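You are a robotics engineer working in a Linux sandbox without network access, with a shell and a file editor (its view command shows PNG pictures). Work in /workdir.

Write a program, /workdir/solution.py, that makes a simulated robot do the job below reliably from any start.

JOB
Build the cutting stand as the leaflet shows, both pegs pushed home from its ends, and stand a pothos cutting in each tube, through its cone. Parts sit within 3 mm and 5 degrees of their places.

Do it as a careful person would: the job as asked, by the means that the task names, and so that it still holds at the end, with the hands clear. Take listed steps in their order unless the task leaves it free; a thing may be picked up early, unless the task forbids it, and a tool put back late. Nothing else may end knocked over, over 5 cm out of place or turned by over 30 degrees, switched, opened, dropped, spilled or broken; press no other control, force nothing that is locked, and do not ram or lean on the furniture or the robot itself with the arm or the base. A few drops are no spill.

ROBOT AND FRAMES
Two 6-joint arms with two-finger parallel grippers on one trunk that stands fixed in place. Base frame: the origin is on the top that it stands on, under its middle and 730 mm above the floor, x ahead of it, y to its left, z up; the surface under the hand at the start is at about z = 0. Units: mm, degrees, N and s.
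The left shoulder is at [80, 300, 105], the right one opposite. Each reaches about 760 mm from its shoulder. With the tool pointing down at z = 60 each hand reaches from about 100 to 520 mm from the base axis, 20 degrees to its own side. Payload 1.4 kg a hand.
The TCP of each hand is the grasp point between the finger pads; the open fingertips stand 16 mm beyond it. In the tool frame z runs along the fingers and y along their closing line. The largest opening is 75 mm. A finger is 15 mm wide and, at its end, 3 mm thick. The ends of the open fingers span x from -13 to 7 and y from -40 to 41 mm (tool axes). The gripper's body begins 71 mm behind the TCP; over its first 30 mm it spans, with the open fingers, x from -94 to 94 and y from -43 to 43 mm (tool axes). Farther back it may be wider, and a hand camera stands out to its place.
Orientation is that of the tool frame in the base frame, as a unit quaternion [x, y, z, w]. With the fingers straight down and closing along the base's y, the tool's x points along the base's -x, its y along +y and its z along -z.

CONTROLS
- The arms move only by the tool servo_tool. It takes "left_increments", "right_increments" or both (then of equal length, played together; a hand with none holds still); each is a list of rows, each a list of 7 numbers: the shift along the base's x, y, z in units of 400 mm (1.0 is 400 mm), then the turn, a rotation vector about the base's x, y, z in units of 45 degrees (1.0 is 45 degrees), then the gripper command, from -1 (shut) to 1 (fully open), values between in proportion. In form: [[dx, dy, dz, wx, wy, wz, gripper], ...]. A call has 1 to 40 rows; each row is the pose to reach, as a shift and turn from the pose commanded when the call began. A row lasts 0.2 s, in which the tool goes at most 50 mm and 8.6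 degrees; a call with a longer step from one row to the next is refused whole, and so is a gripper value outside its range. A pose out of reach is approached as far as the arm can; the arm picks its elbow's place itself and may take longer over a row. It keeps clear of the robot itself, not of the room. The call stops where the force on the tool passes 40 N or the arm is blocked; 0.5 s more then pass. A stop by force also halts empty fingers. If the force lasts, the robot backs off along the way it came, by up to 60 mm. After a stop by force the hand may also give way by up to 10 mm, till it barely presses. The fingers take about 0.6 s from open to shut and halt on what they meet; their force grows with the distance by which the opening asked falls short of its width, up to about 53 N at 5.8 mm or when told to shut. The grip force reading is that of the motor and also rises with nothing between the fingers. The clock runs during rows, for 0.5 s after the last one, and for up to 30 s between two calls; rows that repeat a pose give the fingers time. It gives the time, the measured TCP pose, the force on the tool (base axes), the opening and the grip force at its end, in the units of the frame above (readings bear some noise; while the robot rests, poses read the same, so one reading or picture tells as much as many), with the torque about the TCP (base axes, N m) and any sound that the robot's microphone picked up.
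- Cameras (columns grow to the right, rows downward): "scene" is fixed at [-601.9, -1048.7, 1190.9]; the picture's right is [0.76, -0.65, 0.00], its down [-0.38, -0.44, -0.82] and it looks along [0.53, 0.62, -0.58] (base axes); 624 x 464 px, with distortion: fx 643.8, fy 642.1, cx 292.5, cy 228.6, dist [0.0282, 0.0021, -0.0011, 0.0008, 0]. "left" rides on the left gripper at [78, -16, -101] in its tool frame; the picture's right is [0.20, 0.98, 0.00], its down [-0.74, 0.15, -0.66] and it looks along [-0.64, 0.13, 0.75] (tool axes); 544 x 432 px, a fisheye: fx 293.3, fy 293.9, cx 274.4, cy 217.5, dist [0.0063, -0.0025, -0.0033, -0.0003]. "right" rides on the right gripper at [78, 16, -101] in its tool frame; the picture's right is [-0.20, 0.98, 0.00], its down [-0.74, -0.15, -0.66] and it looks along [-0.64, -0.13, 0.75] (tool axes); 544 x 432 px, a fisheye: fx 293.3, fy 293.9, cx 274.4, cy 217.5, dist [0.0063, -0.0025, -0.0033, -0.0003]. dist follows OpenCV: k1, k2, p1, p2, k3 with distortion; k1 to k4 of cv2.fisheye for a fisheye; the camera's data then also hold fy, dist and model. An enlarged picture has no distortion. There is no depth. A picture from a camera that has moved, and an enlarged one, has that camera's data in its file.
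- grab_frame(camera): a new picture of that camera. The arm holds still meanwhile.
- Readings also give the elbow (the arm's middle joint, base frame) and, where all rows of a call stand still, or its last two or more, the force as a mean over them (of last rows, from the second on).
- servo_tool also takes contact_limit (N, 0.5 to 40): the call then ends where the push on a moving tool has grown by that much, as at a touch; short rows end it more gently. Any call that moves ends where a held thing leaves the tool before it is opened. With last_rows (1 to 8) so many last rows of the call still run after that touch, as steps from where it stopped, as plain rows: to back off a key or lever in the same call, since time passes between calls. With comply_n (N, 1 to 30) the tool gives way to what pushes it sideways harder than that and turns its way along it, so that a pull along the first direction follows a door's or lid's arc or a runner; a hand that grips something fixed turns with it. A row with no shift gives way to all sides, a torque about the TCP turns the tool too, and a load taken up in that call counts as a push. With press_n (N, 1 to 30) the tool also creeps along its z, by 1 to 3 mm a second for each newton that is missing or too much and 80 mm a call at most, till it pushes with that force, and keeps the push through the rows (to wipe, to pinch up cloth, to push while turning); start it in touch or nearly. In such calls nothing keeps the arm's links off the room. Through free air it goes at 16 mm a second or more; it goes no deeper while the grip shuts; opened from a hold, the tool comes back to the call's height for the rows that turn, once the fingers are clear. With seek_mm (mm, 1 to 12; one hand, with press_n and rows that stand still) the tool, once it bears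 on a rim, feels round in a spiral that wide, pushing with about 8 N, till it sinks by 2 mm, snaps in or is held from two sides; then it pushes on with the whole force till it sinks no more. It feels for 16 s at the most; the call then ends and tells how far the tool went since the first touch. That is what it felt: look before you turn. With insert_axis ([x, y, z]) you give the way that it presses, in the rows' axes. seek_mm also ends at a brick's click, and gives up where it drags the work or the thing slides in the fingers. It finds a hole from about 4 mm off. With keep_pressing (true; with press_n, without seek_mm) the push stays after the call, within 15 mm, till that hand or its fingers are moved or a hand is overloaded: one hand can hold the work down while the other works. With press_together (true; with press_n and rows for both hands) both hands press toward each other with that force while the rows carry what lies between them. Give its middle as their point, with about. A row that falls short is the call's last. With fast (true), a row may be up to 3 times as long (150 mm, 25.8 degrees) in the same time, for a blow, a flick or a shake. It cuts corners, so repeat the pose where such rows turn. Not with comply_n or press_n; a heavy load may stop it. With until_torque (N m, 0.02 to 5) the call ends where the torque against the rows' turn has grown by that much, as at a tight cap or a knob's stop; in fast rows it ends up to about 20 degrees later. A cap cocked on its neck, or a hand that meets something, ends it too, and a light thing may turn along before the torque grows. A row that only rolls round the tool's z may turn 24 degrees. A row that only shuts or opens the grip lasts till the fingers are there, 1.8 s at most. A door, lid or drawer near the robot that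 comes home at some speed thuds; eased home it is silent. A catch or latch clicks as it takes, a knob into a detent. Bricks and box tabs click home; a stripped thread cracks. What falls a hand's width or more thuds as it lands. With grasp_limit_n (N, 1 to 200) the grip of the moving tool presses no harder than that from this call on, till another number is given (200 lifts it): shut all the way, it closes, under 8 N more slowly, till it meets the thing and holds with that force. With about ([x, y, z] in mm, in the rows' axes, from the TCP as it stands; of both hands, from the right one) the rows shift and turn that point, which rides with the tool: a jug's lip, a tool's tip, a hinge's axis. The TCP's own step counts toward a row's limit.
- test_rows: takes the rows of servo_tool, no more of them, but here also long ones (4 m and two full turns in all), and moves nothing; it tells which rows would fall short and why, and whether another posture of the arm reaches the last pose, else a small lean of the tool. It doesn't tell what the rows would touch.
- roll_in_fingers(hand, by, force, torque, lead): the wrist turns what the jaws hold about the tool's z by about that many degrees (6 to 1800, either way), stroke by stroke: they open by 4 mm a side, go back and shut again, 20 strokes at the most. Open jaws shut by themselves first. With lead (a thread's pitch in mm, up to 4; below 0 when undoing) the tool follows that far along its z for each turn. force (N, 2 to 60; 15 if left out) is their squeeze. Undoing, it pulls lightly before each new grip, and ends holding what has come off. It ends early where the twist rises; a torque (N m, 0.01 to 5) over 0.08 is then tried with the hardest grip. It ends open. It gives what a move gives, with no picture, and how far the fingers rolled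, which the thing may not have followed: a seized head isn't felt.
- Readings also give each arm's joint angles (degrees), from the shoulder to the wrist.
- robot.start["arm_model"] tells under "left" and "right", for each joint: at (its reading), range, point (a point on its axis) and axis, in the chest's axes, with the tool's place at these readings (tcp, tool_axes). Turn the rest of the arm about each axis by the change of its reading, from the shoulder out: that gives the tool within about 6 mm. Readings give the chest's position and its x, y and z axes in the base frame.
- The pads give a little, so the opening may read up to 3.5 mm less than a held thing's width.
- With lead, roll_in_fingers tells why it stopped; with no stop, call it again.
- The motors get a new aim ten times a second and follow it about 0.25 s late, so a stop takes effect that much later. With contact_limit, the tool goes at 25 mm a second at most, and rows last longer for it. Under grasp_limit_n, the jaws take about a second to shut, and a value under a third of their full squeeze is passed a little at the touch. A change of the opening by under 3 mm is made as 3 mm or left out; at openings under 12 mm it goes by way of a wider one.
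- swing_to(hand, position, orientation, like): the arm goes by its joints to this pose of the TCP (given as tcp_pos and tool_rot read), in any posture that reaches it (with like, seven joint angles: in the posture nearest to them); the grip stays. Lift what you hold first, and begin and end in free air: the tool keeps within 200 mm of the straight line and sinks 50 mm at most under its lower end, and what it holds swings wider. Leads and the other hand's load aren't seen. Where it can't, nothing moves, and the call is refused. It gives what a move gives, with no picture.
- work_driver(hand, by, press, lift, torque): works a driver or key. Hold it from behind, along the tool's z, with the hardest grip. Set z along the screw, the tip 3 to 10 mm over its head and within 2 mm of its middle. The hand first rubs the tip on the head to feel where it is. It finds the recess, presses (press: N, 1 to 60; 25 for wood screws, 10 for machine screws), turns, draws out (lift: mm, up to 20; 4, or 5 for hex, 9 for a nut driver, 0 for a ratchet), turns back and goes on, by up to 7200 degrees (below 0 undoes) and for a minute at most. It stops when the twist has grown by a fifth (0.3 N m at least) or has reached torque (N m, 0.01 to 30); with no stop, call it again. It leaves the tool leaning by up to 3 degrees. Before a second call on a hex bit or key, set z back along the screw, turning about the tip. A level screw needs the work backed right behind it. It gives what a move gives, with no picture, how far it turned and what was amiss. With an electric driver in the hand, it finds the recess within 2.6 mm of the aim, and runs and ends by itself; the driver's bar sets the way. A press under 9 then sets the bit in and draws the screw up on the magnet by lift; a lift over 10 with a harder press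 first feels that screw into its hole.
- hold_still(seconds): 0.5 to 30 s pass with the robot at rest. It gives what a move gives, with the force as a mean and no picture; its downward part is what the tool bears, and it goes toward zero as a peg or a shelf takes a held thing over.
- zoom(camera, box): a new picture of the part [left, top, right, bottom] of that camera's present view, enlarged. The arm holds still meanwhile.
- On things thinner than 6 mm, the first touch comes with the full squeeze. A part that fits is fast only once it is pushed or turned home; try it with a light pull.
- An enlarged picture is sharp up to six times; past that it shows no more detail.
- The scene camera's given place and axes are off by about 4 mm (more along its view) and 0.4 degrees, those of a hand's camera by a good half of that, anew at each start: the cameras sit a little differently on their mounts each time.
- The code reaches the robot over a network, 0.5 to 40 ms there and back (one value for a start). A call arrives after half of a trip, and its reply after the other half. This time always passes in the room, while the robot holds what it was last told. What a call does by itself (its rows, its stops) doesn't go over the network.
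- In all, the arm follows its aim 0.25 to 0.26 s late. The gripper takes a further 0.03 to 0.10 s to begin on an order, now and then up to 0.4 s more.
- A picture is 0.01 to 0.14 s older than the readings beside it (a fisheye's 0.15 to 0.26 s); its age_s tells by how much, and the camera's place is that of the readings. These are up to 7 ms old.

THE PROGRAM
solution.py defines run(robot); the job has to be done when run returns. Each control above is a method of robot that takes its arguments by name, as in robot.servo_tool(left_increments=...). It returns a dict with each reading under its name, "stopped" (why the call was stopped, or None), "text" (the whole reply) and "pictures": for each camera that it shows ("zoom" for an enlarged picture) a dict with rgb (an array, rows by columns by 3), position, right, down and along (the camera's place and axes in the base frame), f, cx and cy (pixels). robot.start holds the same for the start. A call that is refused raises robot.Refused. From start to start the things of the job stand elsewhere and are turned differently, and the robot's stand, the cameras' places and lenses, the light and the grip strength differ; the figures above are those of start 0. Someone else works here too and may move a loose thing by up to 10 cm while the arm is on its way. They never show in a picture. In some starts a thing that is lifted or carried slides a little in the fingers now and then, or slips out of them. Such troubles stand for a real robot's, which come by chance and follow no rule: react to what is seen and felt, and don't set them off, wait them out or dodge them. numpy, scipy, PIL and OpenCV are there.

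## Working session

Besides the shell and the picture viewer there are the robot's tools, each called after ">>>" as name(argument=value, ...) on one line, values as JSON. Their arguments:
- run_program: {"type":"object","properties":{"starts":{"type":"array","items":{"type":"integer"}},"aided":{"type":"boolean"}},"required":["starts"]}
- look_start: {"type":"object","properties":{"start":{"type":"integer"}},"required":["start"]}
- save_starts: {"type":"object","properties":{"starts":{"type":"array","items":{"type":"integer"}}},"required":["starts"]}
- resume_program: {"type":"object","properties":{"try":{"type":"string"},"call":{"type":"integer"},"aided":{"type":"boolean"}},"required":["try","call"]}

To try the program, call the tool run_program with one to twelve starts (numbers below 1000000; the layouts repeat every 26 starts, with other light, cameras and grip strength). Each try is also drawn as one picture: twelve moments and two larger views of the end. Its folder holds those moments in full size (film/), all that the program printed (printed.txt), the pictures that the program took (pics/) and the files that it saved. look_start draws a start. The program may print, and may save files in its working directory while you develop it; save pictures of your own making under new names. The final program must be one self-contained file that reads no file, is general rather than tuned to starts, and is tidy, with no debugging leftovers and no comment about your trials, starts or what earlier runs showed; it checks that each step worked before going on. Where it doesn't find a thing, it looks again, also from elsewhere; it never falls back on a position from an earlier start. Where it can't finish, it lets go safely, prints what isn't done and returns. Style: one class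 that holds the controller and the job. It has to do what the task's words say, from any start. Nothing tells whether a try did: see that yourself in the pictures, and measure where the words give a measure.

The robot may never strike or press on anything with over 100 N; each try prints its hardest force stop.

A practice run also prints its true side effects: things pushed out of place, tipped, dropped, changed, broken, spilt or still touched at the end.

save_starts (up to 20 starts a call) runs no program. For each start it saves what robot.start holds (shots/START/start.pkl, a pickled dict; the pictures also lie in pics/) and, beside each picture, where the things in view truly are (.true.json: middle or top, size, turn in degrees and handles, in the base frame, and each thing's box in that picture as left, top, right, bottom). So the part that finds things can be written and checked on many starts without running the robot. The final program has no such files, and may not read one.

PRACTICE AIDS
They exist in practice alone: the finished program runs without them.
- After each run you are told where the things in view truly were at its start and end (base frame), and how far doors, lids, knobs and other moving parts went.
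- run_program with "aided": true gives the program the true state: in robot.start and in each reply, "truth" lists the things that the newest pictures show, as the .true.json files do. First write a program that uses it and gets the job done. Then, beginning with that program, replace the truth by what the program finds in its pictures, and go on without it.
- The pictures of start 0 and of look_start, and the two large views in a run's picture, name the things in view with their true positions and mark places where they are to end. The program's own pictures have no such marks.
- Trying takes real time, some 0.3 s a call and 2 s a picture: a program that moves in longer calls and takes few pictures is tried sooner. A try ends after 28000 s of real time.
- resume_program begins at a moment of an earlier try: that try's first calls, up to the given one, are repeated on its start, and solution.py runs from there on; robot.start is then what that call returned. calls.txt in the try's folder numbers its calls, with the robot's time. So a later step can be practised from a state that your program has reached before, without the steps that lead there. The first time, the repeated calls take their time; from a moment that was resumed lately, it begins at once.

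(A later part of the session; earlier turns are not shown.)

View /workdir/tmp/o.png

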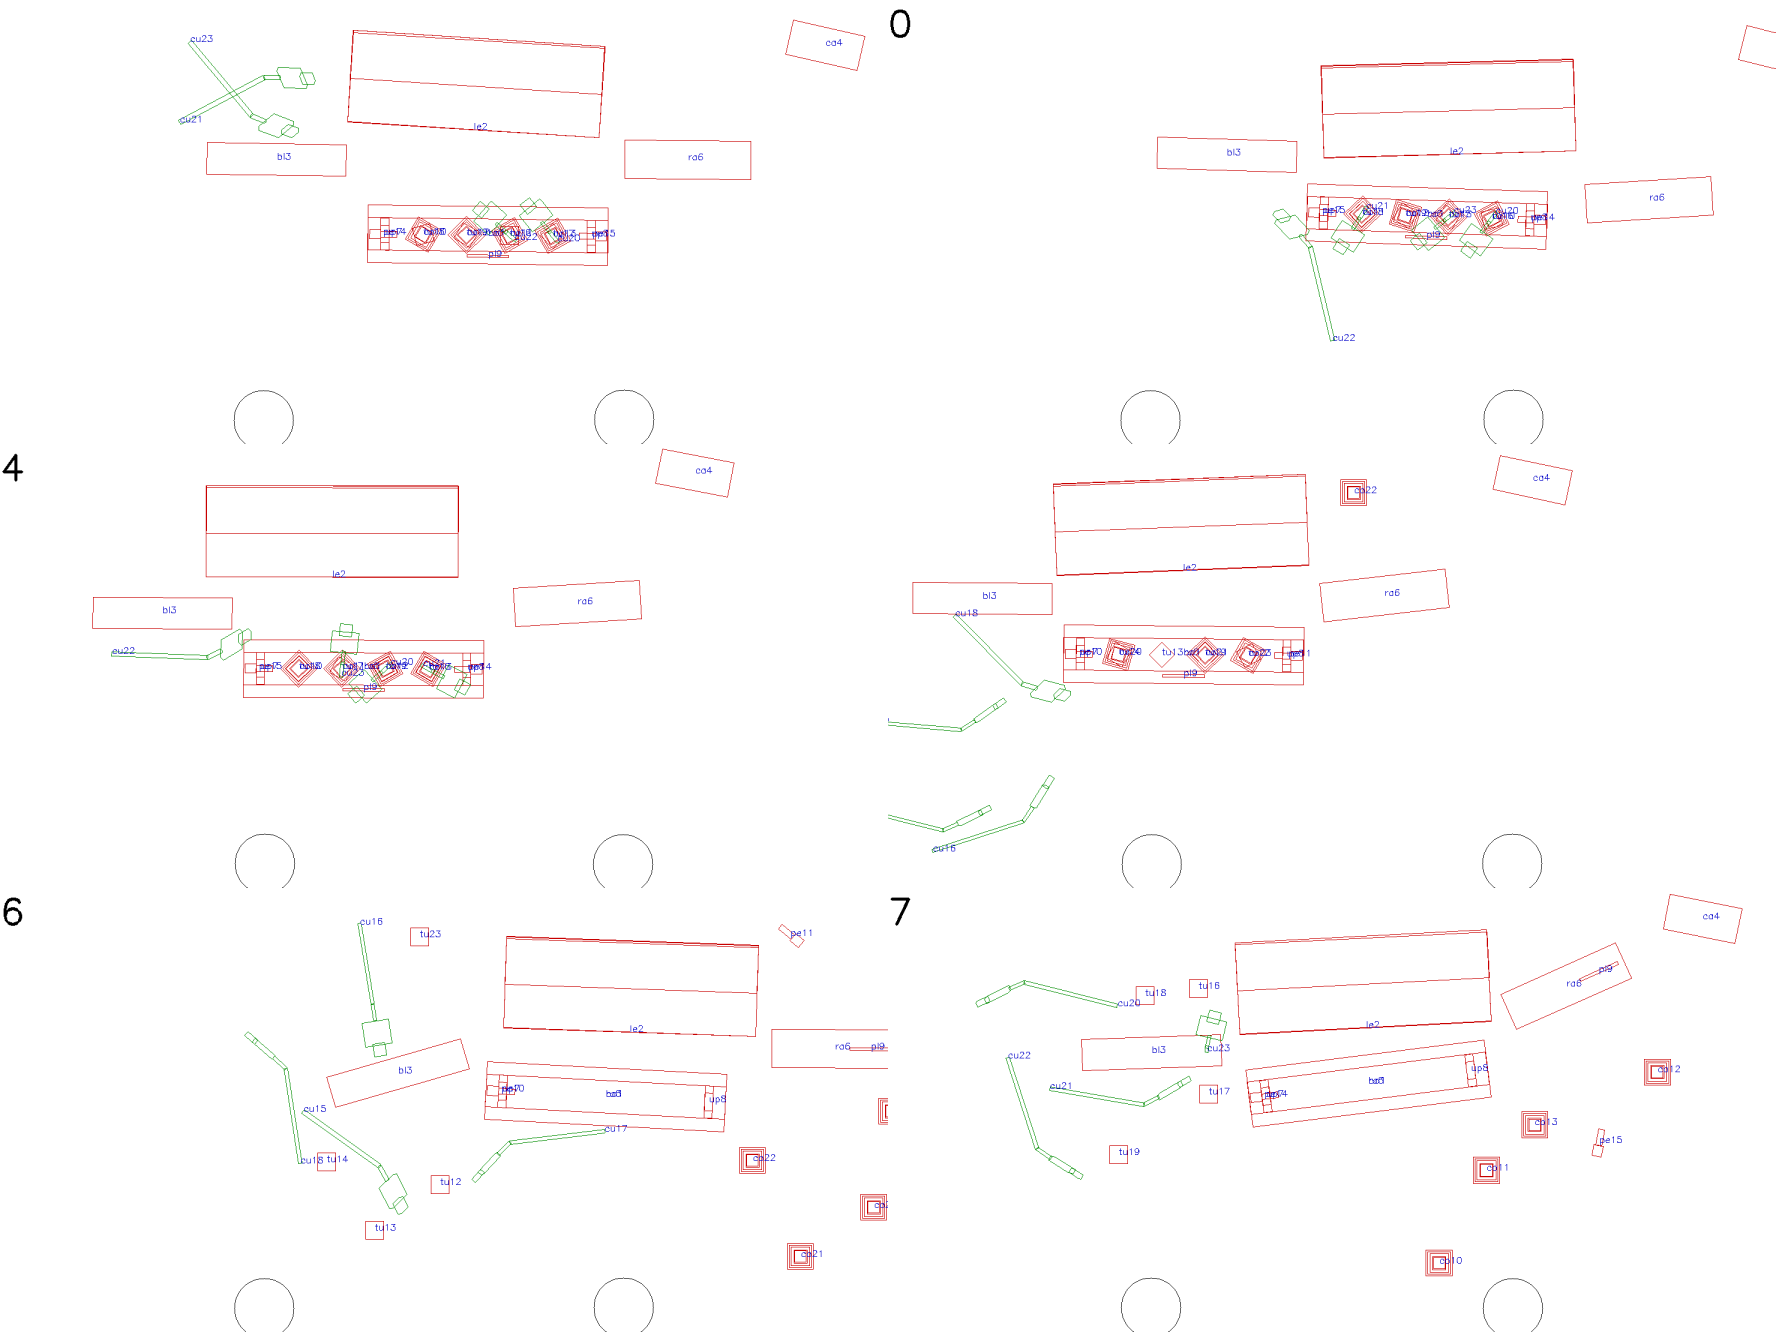

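```bash
cd /workdir; wc -l core.py; sed -n 1,370p core.py
```

```text
2219 core.py
"""Builds the cutting stand of the leaflet and stands a pothos cutting in each tube.

Lengths are in mm, angles in degrees, poses are 4 x 4 matrices in the base frame.
"""
from types import SimpleNamespace as Record

import cv2
import numpy as np
from scipy.spatial import ConvexHull
from scipy.spatial.transform import Rotation

# ---------------------------------------------------------------- poses


def shift(x=0.0, y=0.0, z=0.0):
    x, y, z = np.broadcast_arrays(x, y, z)
    T = np.tile(np.eye(4), x.shape + (1, 1))
    T[..., 0, 3], T[..., 1, 3], T[..., 2, 3] = x, y, z
    return T


def turn(axis, angle):
    a = np.radians(angle)
    i, j = {'x': (1, 2), 'y': (2, 0), 'z': (0, 1)}[axis]
    T = np.tile(np.eye(4), np.shape(a) + (1, 1))
    T[..., i, i] = T[..., j, j] = np.cos(a)
    T[..., j, i] = np.sin(a)
    T[..., i, j] = -np.sin(a)
    return T


def flat(x, y, yaw=0.0):
    return shift(x, y) @ turn('z', yaw)


def yaw_of(T):
    return np.degrees(np.arctan2(T[..., 1, 0], T[..., 0, 0]))


def inverse(T):
    out = T.copy()
    out[..., :3, :3] = np.swapaxes(T[..., :3, :3], -1, -2)
    out[..., :3, 3:] = -out[..., :3, :3] @ T[..., :3, 3:]
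    return out


def apply(T, points):
    points = np.asarray(points, float)
    if points.ndim == 1:
        return T[..., :3, :3] @ points + T[..., :3, 3]
    return points @ np.swapaxes(T[..., :3, :3], -1, -2) + T[..., None, :3, 3]


def twist(d):
    """The pose for a shift and a rotation vector."""
    d = np.asarray(d, float)
    T = shift(d[..., 0], d[..., 1], d[..., 2])
    T[..., :3, :3] = Rotation.from_rotvec(np.radians(d[..., 3:])).as_matrix()
    return T


def untwist(T):
    return np.concatenate([T[..., :3, 3], np.degrees(Rotation.from_matrix(T[..., :3, :3]).as_rotvec())], -1)


def axes(x, y, z, origin=(0, 0, 0)):
    u, _, v = np.linalg.svd(np.array([x, y, z], float).T)
    T = shift(*origin)
    T[:3, :3] = u @ v
    return T


def norm(v):
    return np.linalg.norm(v, axis=-1)


def unit(v):
    return v / np.maximum(norm(v), 1e-9)[..., None]


def grid(*ranges):
    return np.stack(np.meshgrid(*ranges, indexing='ij'), -1).reshape(-1, len(ranges))


def span(limit, step):
    return np.arange(-int(limit / step), int(limit / step) + 1) * float(step)


# ---------------------------------------------------------------- solids


def box(centre, size, rounding=0.0):
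    """A box whose upright edges may be rounded, as far as a cylinder."""
    return Record(T=shift(*centre), half=np.array(size, float) / 2, rounding=rounding)


def drum(z0, z1, radius):
    return box((0, 0, (z0 + z1) / 2), (2 * radius, 2 * radius, z1 - z0), radius)


def rod(a, b, radius):
    a, b = np.array(a, float), np.array(b, float)
    z = unit(b - a)
    x = unit(np.cross(z, np.eye(3)[np.argmin(abs(z))]))
    return moved([drum(0, norm(b - a), radius)], axes(x, np.cross(z, x), z, a))[0]


def moved(solids, T, grow=0.0):
    return [Record(T=T @ s.T, half=s.half + grow, rounding=max(s.rounding + grow, 0) if s.rounding else 0) for s in solids]


def corners(solids):
    return np.vstack([apply(s.T, grid((-1, 1), (-1, 1), (-1, 1)) * s.half) for s in solids])


def distance(solid, points):
    p = abs((points - solid.T[:3, 3]) @ solid.T[:3, :3]) - solid.half
    x, y, z = p[:, 0] + solid.rounding, p[:, 1] + solid.rounding, p[:, 2]
    side = np.hypot(np.maximum(x, 0), np.maximum(y, 0)) + np.minimum(np.maximum(x, y), 0) - solid.rounding
    return np.hypot(np.maximum(side, 0), np.maximum(z, 0)) + np.minimum(np.maximum(side, z), 0)


def balls(solids, step, margin=0.0):
    """Spheres (x, y, z, radius) that fill solids."""
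    out = []
    for s in solids:
        r = min(s.half.min(), step)
        p = grid(*[np.linspace(r - h, h - r, int(np.ceil(2 * (h - r) / (1.5 * step) - 1e-6)) + 1) for h in s.half])
        if s.rounding > r:
            core = np.clip(p[:, :2], s.rounding - s.half[:2], s.half[:2] - s.rounding)
            p[:, :2] = core + unit(p[:, :2] - core) * np.minimum(norm(p[:, :2] - core), s.rounding - r)[:, None]
        out.append(np.c_[apply(s.T, p), np.full(len(p), r + margin)])
    return np.vstack(out)


def free_share(eye, points, solids):
    """The share of the way from the eye to each point that lies before the first solid."""
    out = np.ones(len(points))
    for s in solids:
        e = (eye - s.T[:3, 3]) @ s.T[:3, :3]
        d = (points - eye) @ s.T[:3, :3] + 1e-9
        a, b = (-s.half - e) / d, (s.half - e) / d
        near, far = np.minimum(a, b).max(1), np.maximum(a, b).min(1)
        if s.rounding >= s.half[:2].max():
            dd, de = (d[:, :2] ** 2).sum(1), d[:, :2] @ e[:2]
            root = np.sqrt(np.maximum(de ** 2 - dd * (e[:2] @ e[:2] - s.rounding ** 2), 0))
            near, far = np.maximum(near, (-de - root) / dd), np.minimum(far, (root - de) / dd)
        out = np.where((near < far) & (far > 0), np.minimum(out, near), out)
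    return out


def hidden(eye, points, solids):
    return free_share(eye, points, solids) < 1


# ---------------------------------------------------------------- the arms

SIDE = {'left': 1, 'right': -1}
OTHER = {'left': 'right', 'right': 'left'}
LOW = np.array([-148, -88, 2, -88, -88, -118.0])
HIGH = np.array([148, 118, 175, 88, 88, 118.0])
FULL_OPENING = 75.0
FINGER = np.array([(16, -8), (8, -15), (-6, -29), (-20, -44), (-32, -59), (-48, -95), (-60, -95)], float)
LINKS = [
    [drum(-105, 0, 42), box((15, 0, 0), (80, 76, 76))],
    [drum(55, 230, 36), box((-15, 0, 255), (125, 96, 130))],
    [box((-52, 0, 125), (70, 56, 190)), box((-60, 0, 245), (66, 72, 66))],
    [box((-66, 0, 74), (72, 66, 70)), box((0, 0, 30), (64, 64, 30))],
]
POLE = [drum(0, 45, 54), rod((0, 0, 40), (-8, 0, 110), 36), rod((0, 0, 90), (-130, 0, 800), 26)]

WALL = [box((200, 0, 400), (400, 3000, 800))]
# Where things may stand that have not been found: low ones anywhere, tall ones at the back.
LOW_THINGS = [box((400, 0, 55), (1200, 2400, 110))]
TALL_THINGS = moved([box((150, 0, 150), (300, 2400, 300))], shift(x=425) @ turn('y', 30))

# What calibration finds for an arm: joint zeros, the camera on its mount, the foot, sag per N m, play.
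ZEROS, MOUNT, FOOT, SAG, PLAY = slice(0, 6), slice(6, 12), slice(12, 18), slice(18, 22), 22
ERROR_MEAN = np.r_[np.zeros(18), 0.065, 0.1, 0.45, 1.25, 0.14]
ERROR_SPREAD = np.r_[1, 1, 1, 1.5, 1.5, 4, 2.5, 2.5, 2.5, 0.25, 0.25, 0.25, 0.7, 0.7, 0.7, 0.6, 0.6, 1e-3, 0.03, 0.08, 0.15, 0.4, 0.03]

# The joints stick within about this many degrees of their aim; a fading shake of the aim centres them on it.
FRICTION = np.array([0.5, 0.75, 0.85, 0.75, 0.6, 0.5])
SHAKE = FRICTION * (1, -1, 1, -1, 1, 1)
FADING, GENTLE = np.r_[np.linspace(3, 0.8, 16), 0], np.r_[np.full(10, 1.5), 1.2, 0.8, 0]
# Degrees that each joint gives way per N m.
GIVE = np.array([0.72, 0.78, 0.82, 6.2, 7.0, 5.7])


def frames(foot, a):
    """The frames of the turret, upper arm, forearm, wrist and tool for joint angles a."""
    turret = foot @ shift(z=105) @ turn('z', a[..., 0])
    upper = turret @ shift(x=20) @ turn('y', a[..., 1])
    fore = upper @ shift(z=264) @ turn('y', a[..., 2])
    wrist = fore @ shift(-60, 0, 245) @ turn('y', a[..., 3])
    tool = wrist @ shift(z=74) @ turn('x', a[..., 4]) @ turn('z', a[..., 5]) @ shift(44, 0, 166.3)
    return turret, upper, fore, wrist, tool


def joints_for(foot, T):
    """The joint angles for tool poses; not a number beyond reach."""
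    T = inverse(foot) @ T
    w = apply(T, (-44, 0, -166.3))
    yaw = np.degrees(np.arctan2(w[..., 1], w[..., 0]))
    M = turn('z', -yaw) @ T
    pitch = np.arctan2(M[..., 0, 2], M[..., 2, 2]) % (2 * np.pi)
    out, up = norm(w[..., :2]) - 20 - 74 * np.sin(pitch), w[..., 2] - 105 - 74 * np.cos(pitch)
    fore = np.hypot(245, 60)
    cosine = (out ** 2 + up ** 2 - 264 ** 2 - fore ** 2) / (2 * 264 * fore)
    bend = np.arccos(np.where(abs(cosine) <= 1, cosine, np.nan))
    shoulder = np.arctan2(out, up) - np.arctan2(fore * np.sin(bend), 264 + fore * np.cos(bend))
    elbow = bend + np.arctan2(60, 245)
    return np.degrees(np.stack([np.radians(yaw), shoulder, elbow, pitch - shoulder - elbow,
                                -np.arcsin(np.clip(M[..., 1, 2], -1, 1)), np.arctan2(M[..., 1, 0], M[..., 1, 1])], -1))


def gravity_torques(a, payload=0.0):
    """N m on the shoulder, the elbow and the two wrist joints."""
    _, upper, fore, wrist, tool = frames(np.eye(4), a)
    masses = [(1.24, apply(upper, (0, 0, 132))), (0.85, apply(fore, (-30, 0, 122))), (0.46, apply(wrist, (-50, 0, 64))),
              (0.55, apply(tool, (-40, 0, -90))), (payload, tool[..., :3, 3])]
    hinges = [(f[..., :3, 3], f[..., :3, 1]) for f in (upper, fore, wrist)] + [(apply(wrist, (0, 0, 74)), wrist[..., :3, 0])]
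    return np.stack([sum(0.00981 * m * ((c - p)[..., 0] * axis[..., 1] - (c - p)[..., 1] * axis[..., 0]) for m, c in masses[j:])
                     for j, (p, axis) in enumerate(hinges)], -1)


def joint_errors(errors, a, payload=0.0):
    """How far the links stand from what the motors read, without the play."""
    out = np.zeros(np.shape(a)) + errors[ZEROS]
    out[..., 1:5] += errors[SAG] * gravity_torques(a, payload)
    return out


def finger_thickness(z):
    return 3 + 0.35 * (16 - z)


def hand_solids(hand, opening, camera=True):
    out = [box((-43, 0, -73), (104, 88, 26)), moved([drum(-197, -85, 30)], shift(x=-44))[0], box((-85, 0, -98), (22, 34, 26))]
    for side in (-1, 1):
        out.append(box((-43, side * (opening / 2 + 14), -60), (104, 30, 24)))
        for (z0, _), (z1, back) in zip(FINGER[:-2], FINGER[1:-1]):
            t = finger_thickness(z1)
            out.append(box(((back + 7) / 2, side * (opening + t) / 2, (z0 + z1) / 2), (7 - back, t, z0 - z1)))
    if camera:
        out += [box((83, -17 * SIDE[hand], -107), (30, 30, 30)), rod((-20, 0, -120), (80, -16 * SIDE[hand], -108), 7)]
    return out


def hand_balls(hand, opening):
    solids = hand_solids(hand, opening)
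    out = [balls(solids[:3] + solids[-2:], 16, 4), balls([solids[3], solids[9]], 13, 2)]
    for z in (16, 10, 3, -5, -14, -24, -35, -47):
        back = np.interp(-z, -FINGER[:, 0], FINGER[:, 1])
        x = np.linspace(back, 7, int((7 - back) / 14) + 2)
        y = opening / 2 + finger_thickness(z)
        out.append(grid(x, (-y, -opening / 2, opening / 2, y), (z,), (0,)))
    return np.vstack(out)


def parked(hand):
    return np.array([70 * SIDE[hand], -8, 62, 75, 0, 0.0])


LINK_BALLS = [balls(link, 36, 9) for link in LINKS]

# ---------------------------------------------------------------- shapes
# A shape has sharp edges (points with tangents), round walls (a pose, and z0, r0, z1, r1 along its axis) and solids.


def line(a, b, trim=0.8):
    a, b = np.array(a, float), np.array(b, float)
    s = np.arange(trim, norm(b - a) - trim + 1e-6, 0.7)
    return np.c_[a + s[:, None] * unit(b - a), np.tile(unit(b - a), (len(s), 1))]


def loop(points, trim=0.8):
    return np.vstack([line(a, b, trim) for a, b in zip(points, points[1:] + points[:1])])


def rectangle(x, y, z, length, width, trim=0.8):
    return loop([(x + i * length / 2, y + j * width / 2, z) for i, j in ((-1, -1), (1, -1), (1, 1), (-1, 1))], trim)


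def circle(x, y, z, radius):
    t = np.linspace(0, 2 * np.pi, int(9 * radius), endpoint=False)
    return np.c_[x + radius * np.cos(t), y + radius * np.sin(t), z + 0 * t, -np.sin(t), np.cos(t), 0 * t]


def cuboid(solid, trim=1.5):
    """The twelve edges of a box."""
    out = []
    for k, along in enumerate(np.eye(3)):
        for p in grid(*[(0,) if j == k else (-1, 1) for j in range(3)]):
            out.append(line(apply(solid.T, (p - along) * solid.half), apply(solid.T, (p + along) * solid.half), trim))
    return np.vstack(out)


def shape(edges, solids, walls=(), level=None, tint=None, yaws=(0,), clear=False):
    """Level, tint and yaws tell how to find it from above: the height of its outline and its contrast to the table."""
    return Record(edges=np.vstack(edges), solids=solids, walls=[(np.eye(4), wall) for wall in walls],
                  level=level, tint=tint, yaws=yaws, opaque=[] if clear else solids)


def moved_edges(edges, T):
    return np.c_[apply(T, edges[:, :3]), edges[:, 3:] @ T[:3, :3].T]


def joined(members):
    """One shape of several, each with its pose."""
    out = shape([moved_edges(form.edges, T) for form, T in members], [s for form, T in members for s in moved(form.solids, T)], yaws=CROSSWISE)
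    out.walls = [(T @ W, wall) for form, T in members for W, wall in form.walls]
    out.opaque = [s for form, T in members for s in moved(form.opaque, T)]
    return out


def upright_shape():
    body, top, foot = box((0, 0, 46), (13.7, 53.5, 61.7)), box((0, 0, 94.5), (13.7, 29.3, 36.6)), box((0, 0, 8), (13.7, 29.3, 15.6))
    edges = np.vstack([cuboid(body), cuboid(top), cuboid(foot)])
    seam = (abs(abs(edges[:, 2] - 46) - 31) < 1.5) & (abs(edges[:, 1]) < 17) & (abs(edges[:, 5]) < 0.5)
    holes = [loop([(x, -5.6, 92.3), (x, 5.6, 92.3), (x, 5.6, 103.4), (x, -5.6, 103.4)]) for x in (-6.85, 6.85)]
    return shape([edges[~seam]] + holes, [body, top, foot], level=113, tint=WALNUT, yaws=np.arange(0, 180, 10))


def cone_shape():
    edges = [circle(0, 0, z, radius) for z, radius in ((0.2, 9.7), (12, 15.6), (21, 22), (29.5, 22), (30, 19))]
    solids = [drum(21.1, 29.5, 21.7), drum(16.5, 21.1, 18.7), drum(12.1, 16.5, 15.6), drum(4, 12.1, 11), drum(0, 4, 9.6)]
    return shape(edges, solids, [(0, 9.7, 5, 11.4), (5, 11.4, 12, 11.4), (12, 15.6, 21, 22), (21, 22, 28.5, 22)], level=30, tint=WHITE)


def block_shape(size, tint, yaws, trim=4):
    solid = box((0, 0, size[2] / 2), size)
    return shape([cuboid(solid, trim)], [solid], level=size[2], tint=tint, yaws=yaws)


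MORTISES = (-172, 172)
HOLES = (-108, -36, 36, 108)
SLOT_Y = -35
WALNUT, PINE, WHITE, GREEN = (0, 0.5, 0), (0.25, 0.6, 0), (0.6, 0, 0), (0, 0, 0.4)
CROSSWISE = np.arange(-150, -29, 3)
PEG = [box((-13.7, 0, 8.5), (18.4, 15.45, 16.3)), box((9.1, 0, 5.1), (27.2, 9.85, 8.4))]
LEAFLET = moved([box((0, 0, 150), (420, 2, 300))], shift(z=5) @ turn('x', -30))
STEM = 160
LEAF = shift(0, 17, 182) @ turn('x', -40)
CUTTING_OUTLINE = np.vstack([(0, 0, 0), (0, 0, STEM), apply(LEAF, [
    (0, 0, 0), (16, 0, 4), (23, 0, 18), (18, 0, 36), (0, 0, 62), (-18, 0, 36), (-23, 0, 18), (-16, 0, 4), (0, 0, 0)])])

SHAPES = {
    'board': shape([rectangle(0, 0, 24, 399.9, 96, 5), rectangle(0, SLOT_Y, 24, 70.8, 5.7)]
                   + [rectangle(x, 0, 24, 14.55, 30.55) for x in MORTISES] + [circle(x, 0, 24, 15.6) for x in HOLES],
                   [box((0, 0, 12), (400, 96, 24))], level=24, tint=WALNUT, yaws=np.arange(-130, -49, 1.5)),
    'rail': shape([rectangle(0, 0, z, 399.9, 53.85, 5) for z in (15, 0.1)]
                  + [rectangle(x, 0, 15, 14.95, 30.95) for x in MORTISES] + [circle(x, 0, 15, 15.9) for x in HOLES],
                  [box((0, 0, 7.5), (400, 54, 15))], level=15, tint=WALNUT, yaws=np.arange(-180, 0, 1.5)),
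    'upright': upright_shape(),
    'peg': shape([cuboid(s, 2) for s in PEG], PEG, level=9.3, tint=PINE, yaws=np.arange(0, 360, 10)),
    'plate': block_shape((69.6, 4.5, 32), PINE, CROSSWISE, 1.5),
    'tube': shape([circle(0, 0, z, radius) for z, radius in ((105, 15.05), (105, 12.7), (101.8, 15.05), (5, 12), (0.8, 13.6))],
                  [drum(0, 105, 15)], [(5, 15, 100, 15)], level=105, clear=True),
    'cone': cone_shape(),
    'cutting': shape([circle(0, 0, 0, 2.7)], [drum(0, STEM, 2.7), rod((0, 0, STEM), LEAF[:3, 3], 2.5)]
                     + moved([box((0, 0, 22), (44, 8, 40)), box((0, 0, 50), (20, 8, 20))], LEAF), [(0, 2.7, STEM, 2.7)]),
    'rack': block_shape((210, 64, 24), PINE, CROSSWISE),
    'block': block_shape((232, 52, 46), PINE, CROSSWISE),
    'carton': block_shape((122, 58, 186), GREEN, np.arange(-125, -54, 3)),
    'leaflet': shape([cuboid(LEAFLET[0])], LEAFLET + [box((0, 76, 1), (420, 152, 2)), box((0, 110, 65), (420, 76, 130))],
                     level=5, tint=WHITE, yaws=np.arange(-114, -65, 1.5)),
}

# ---------------------------------------------------------------- the job
```

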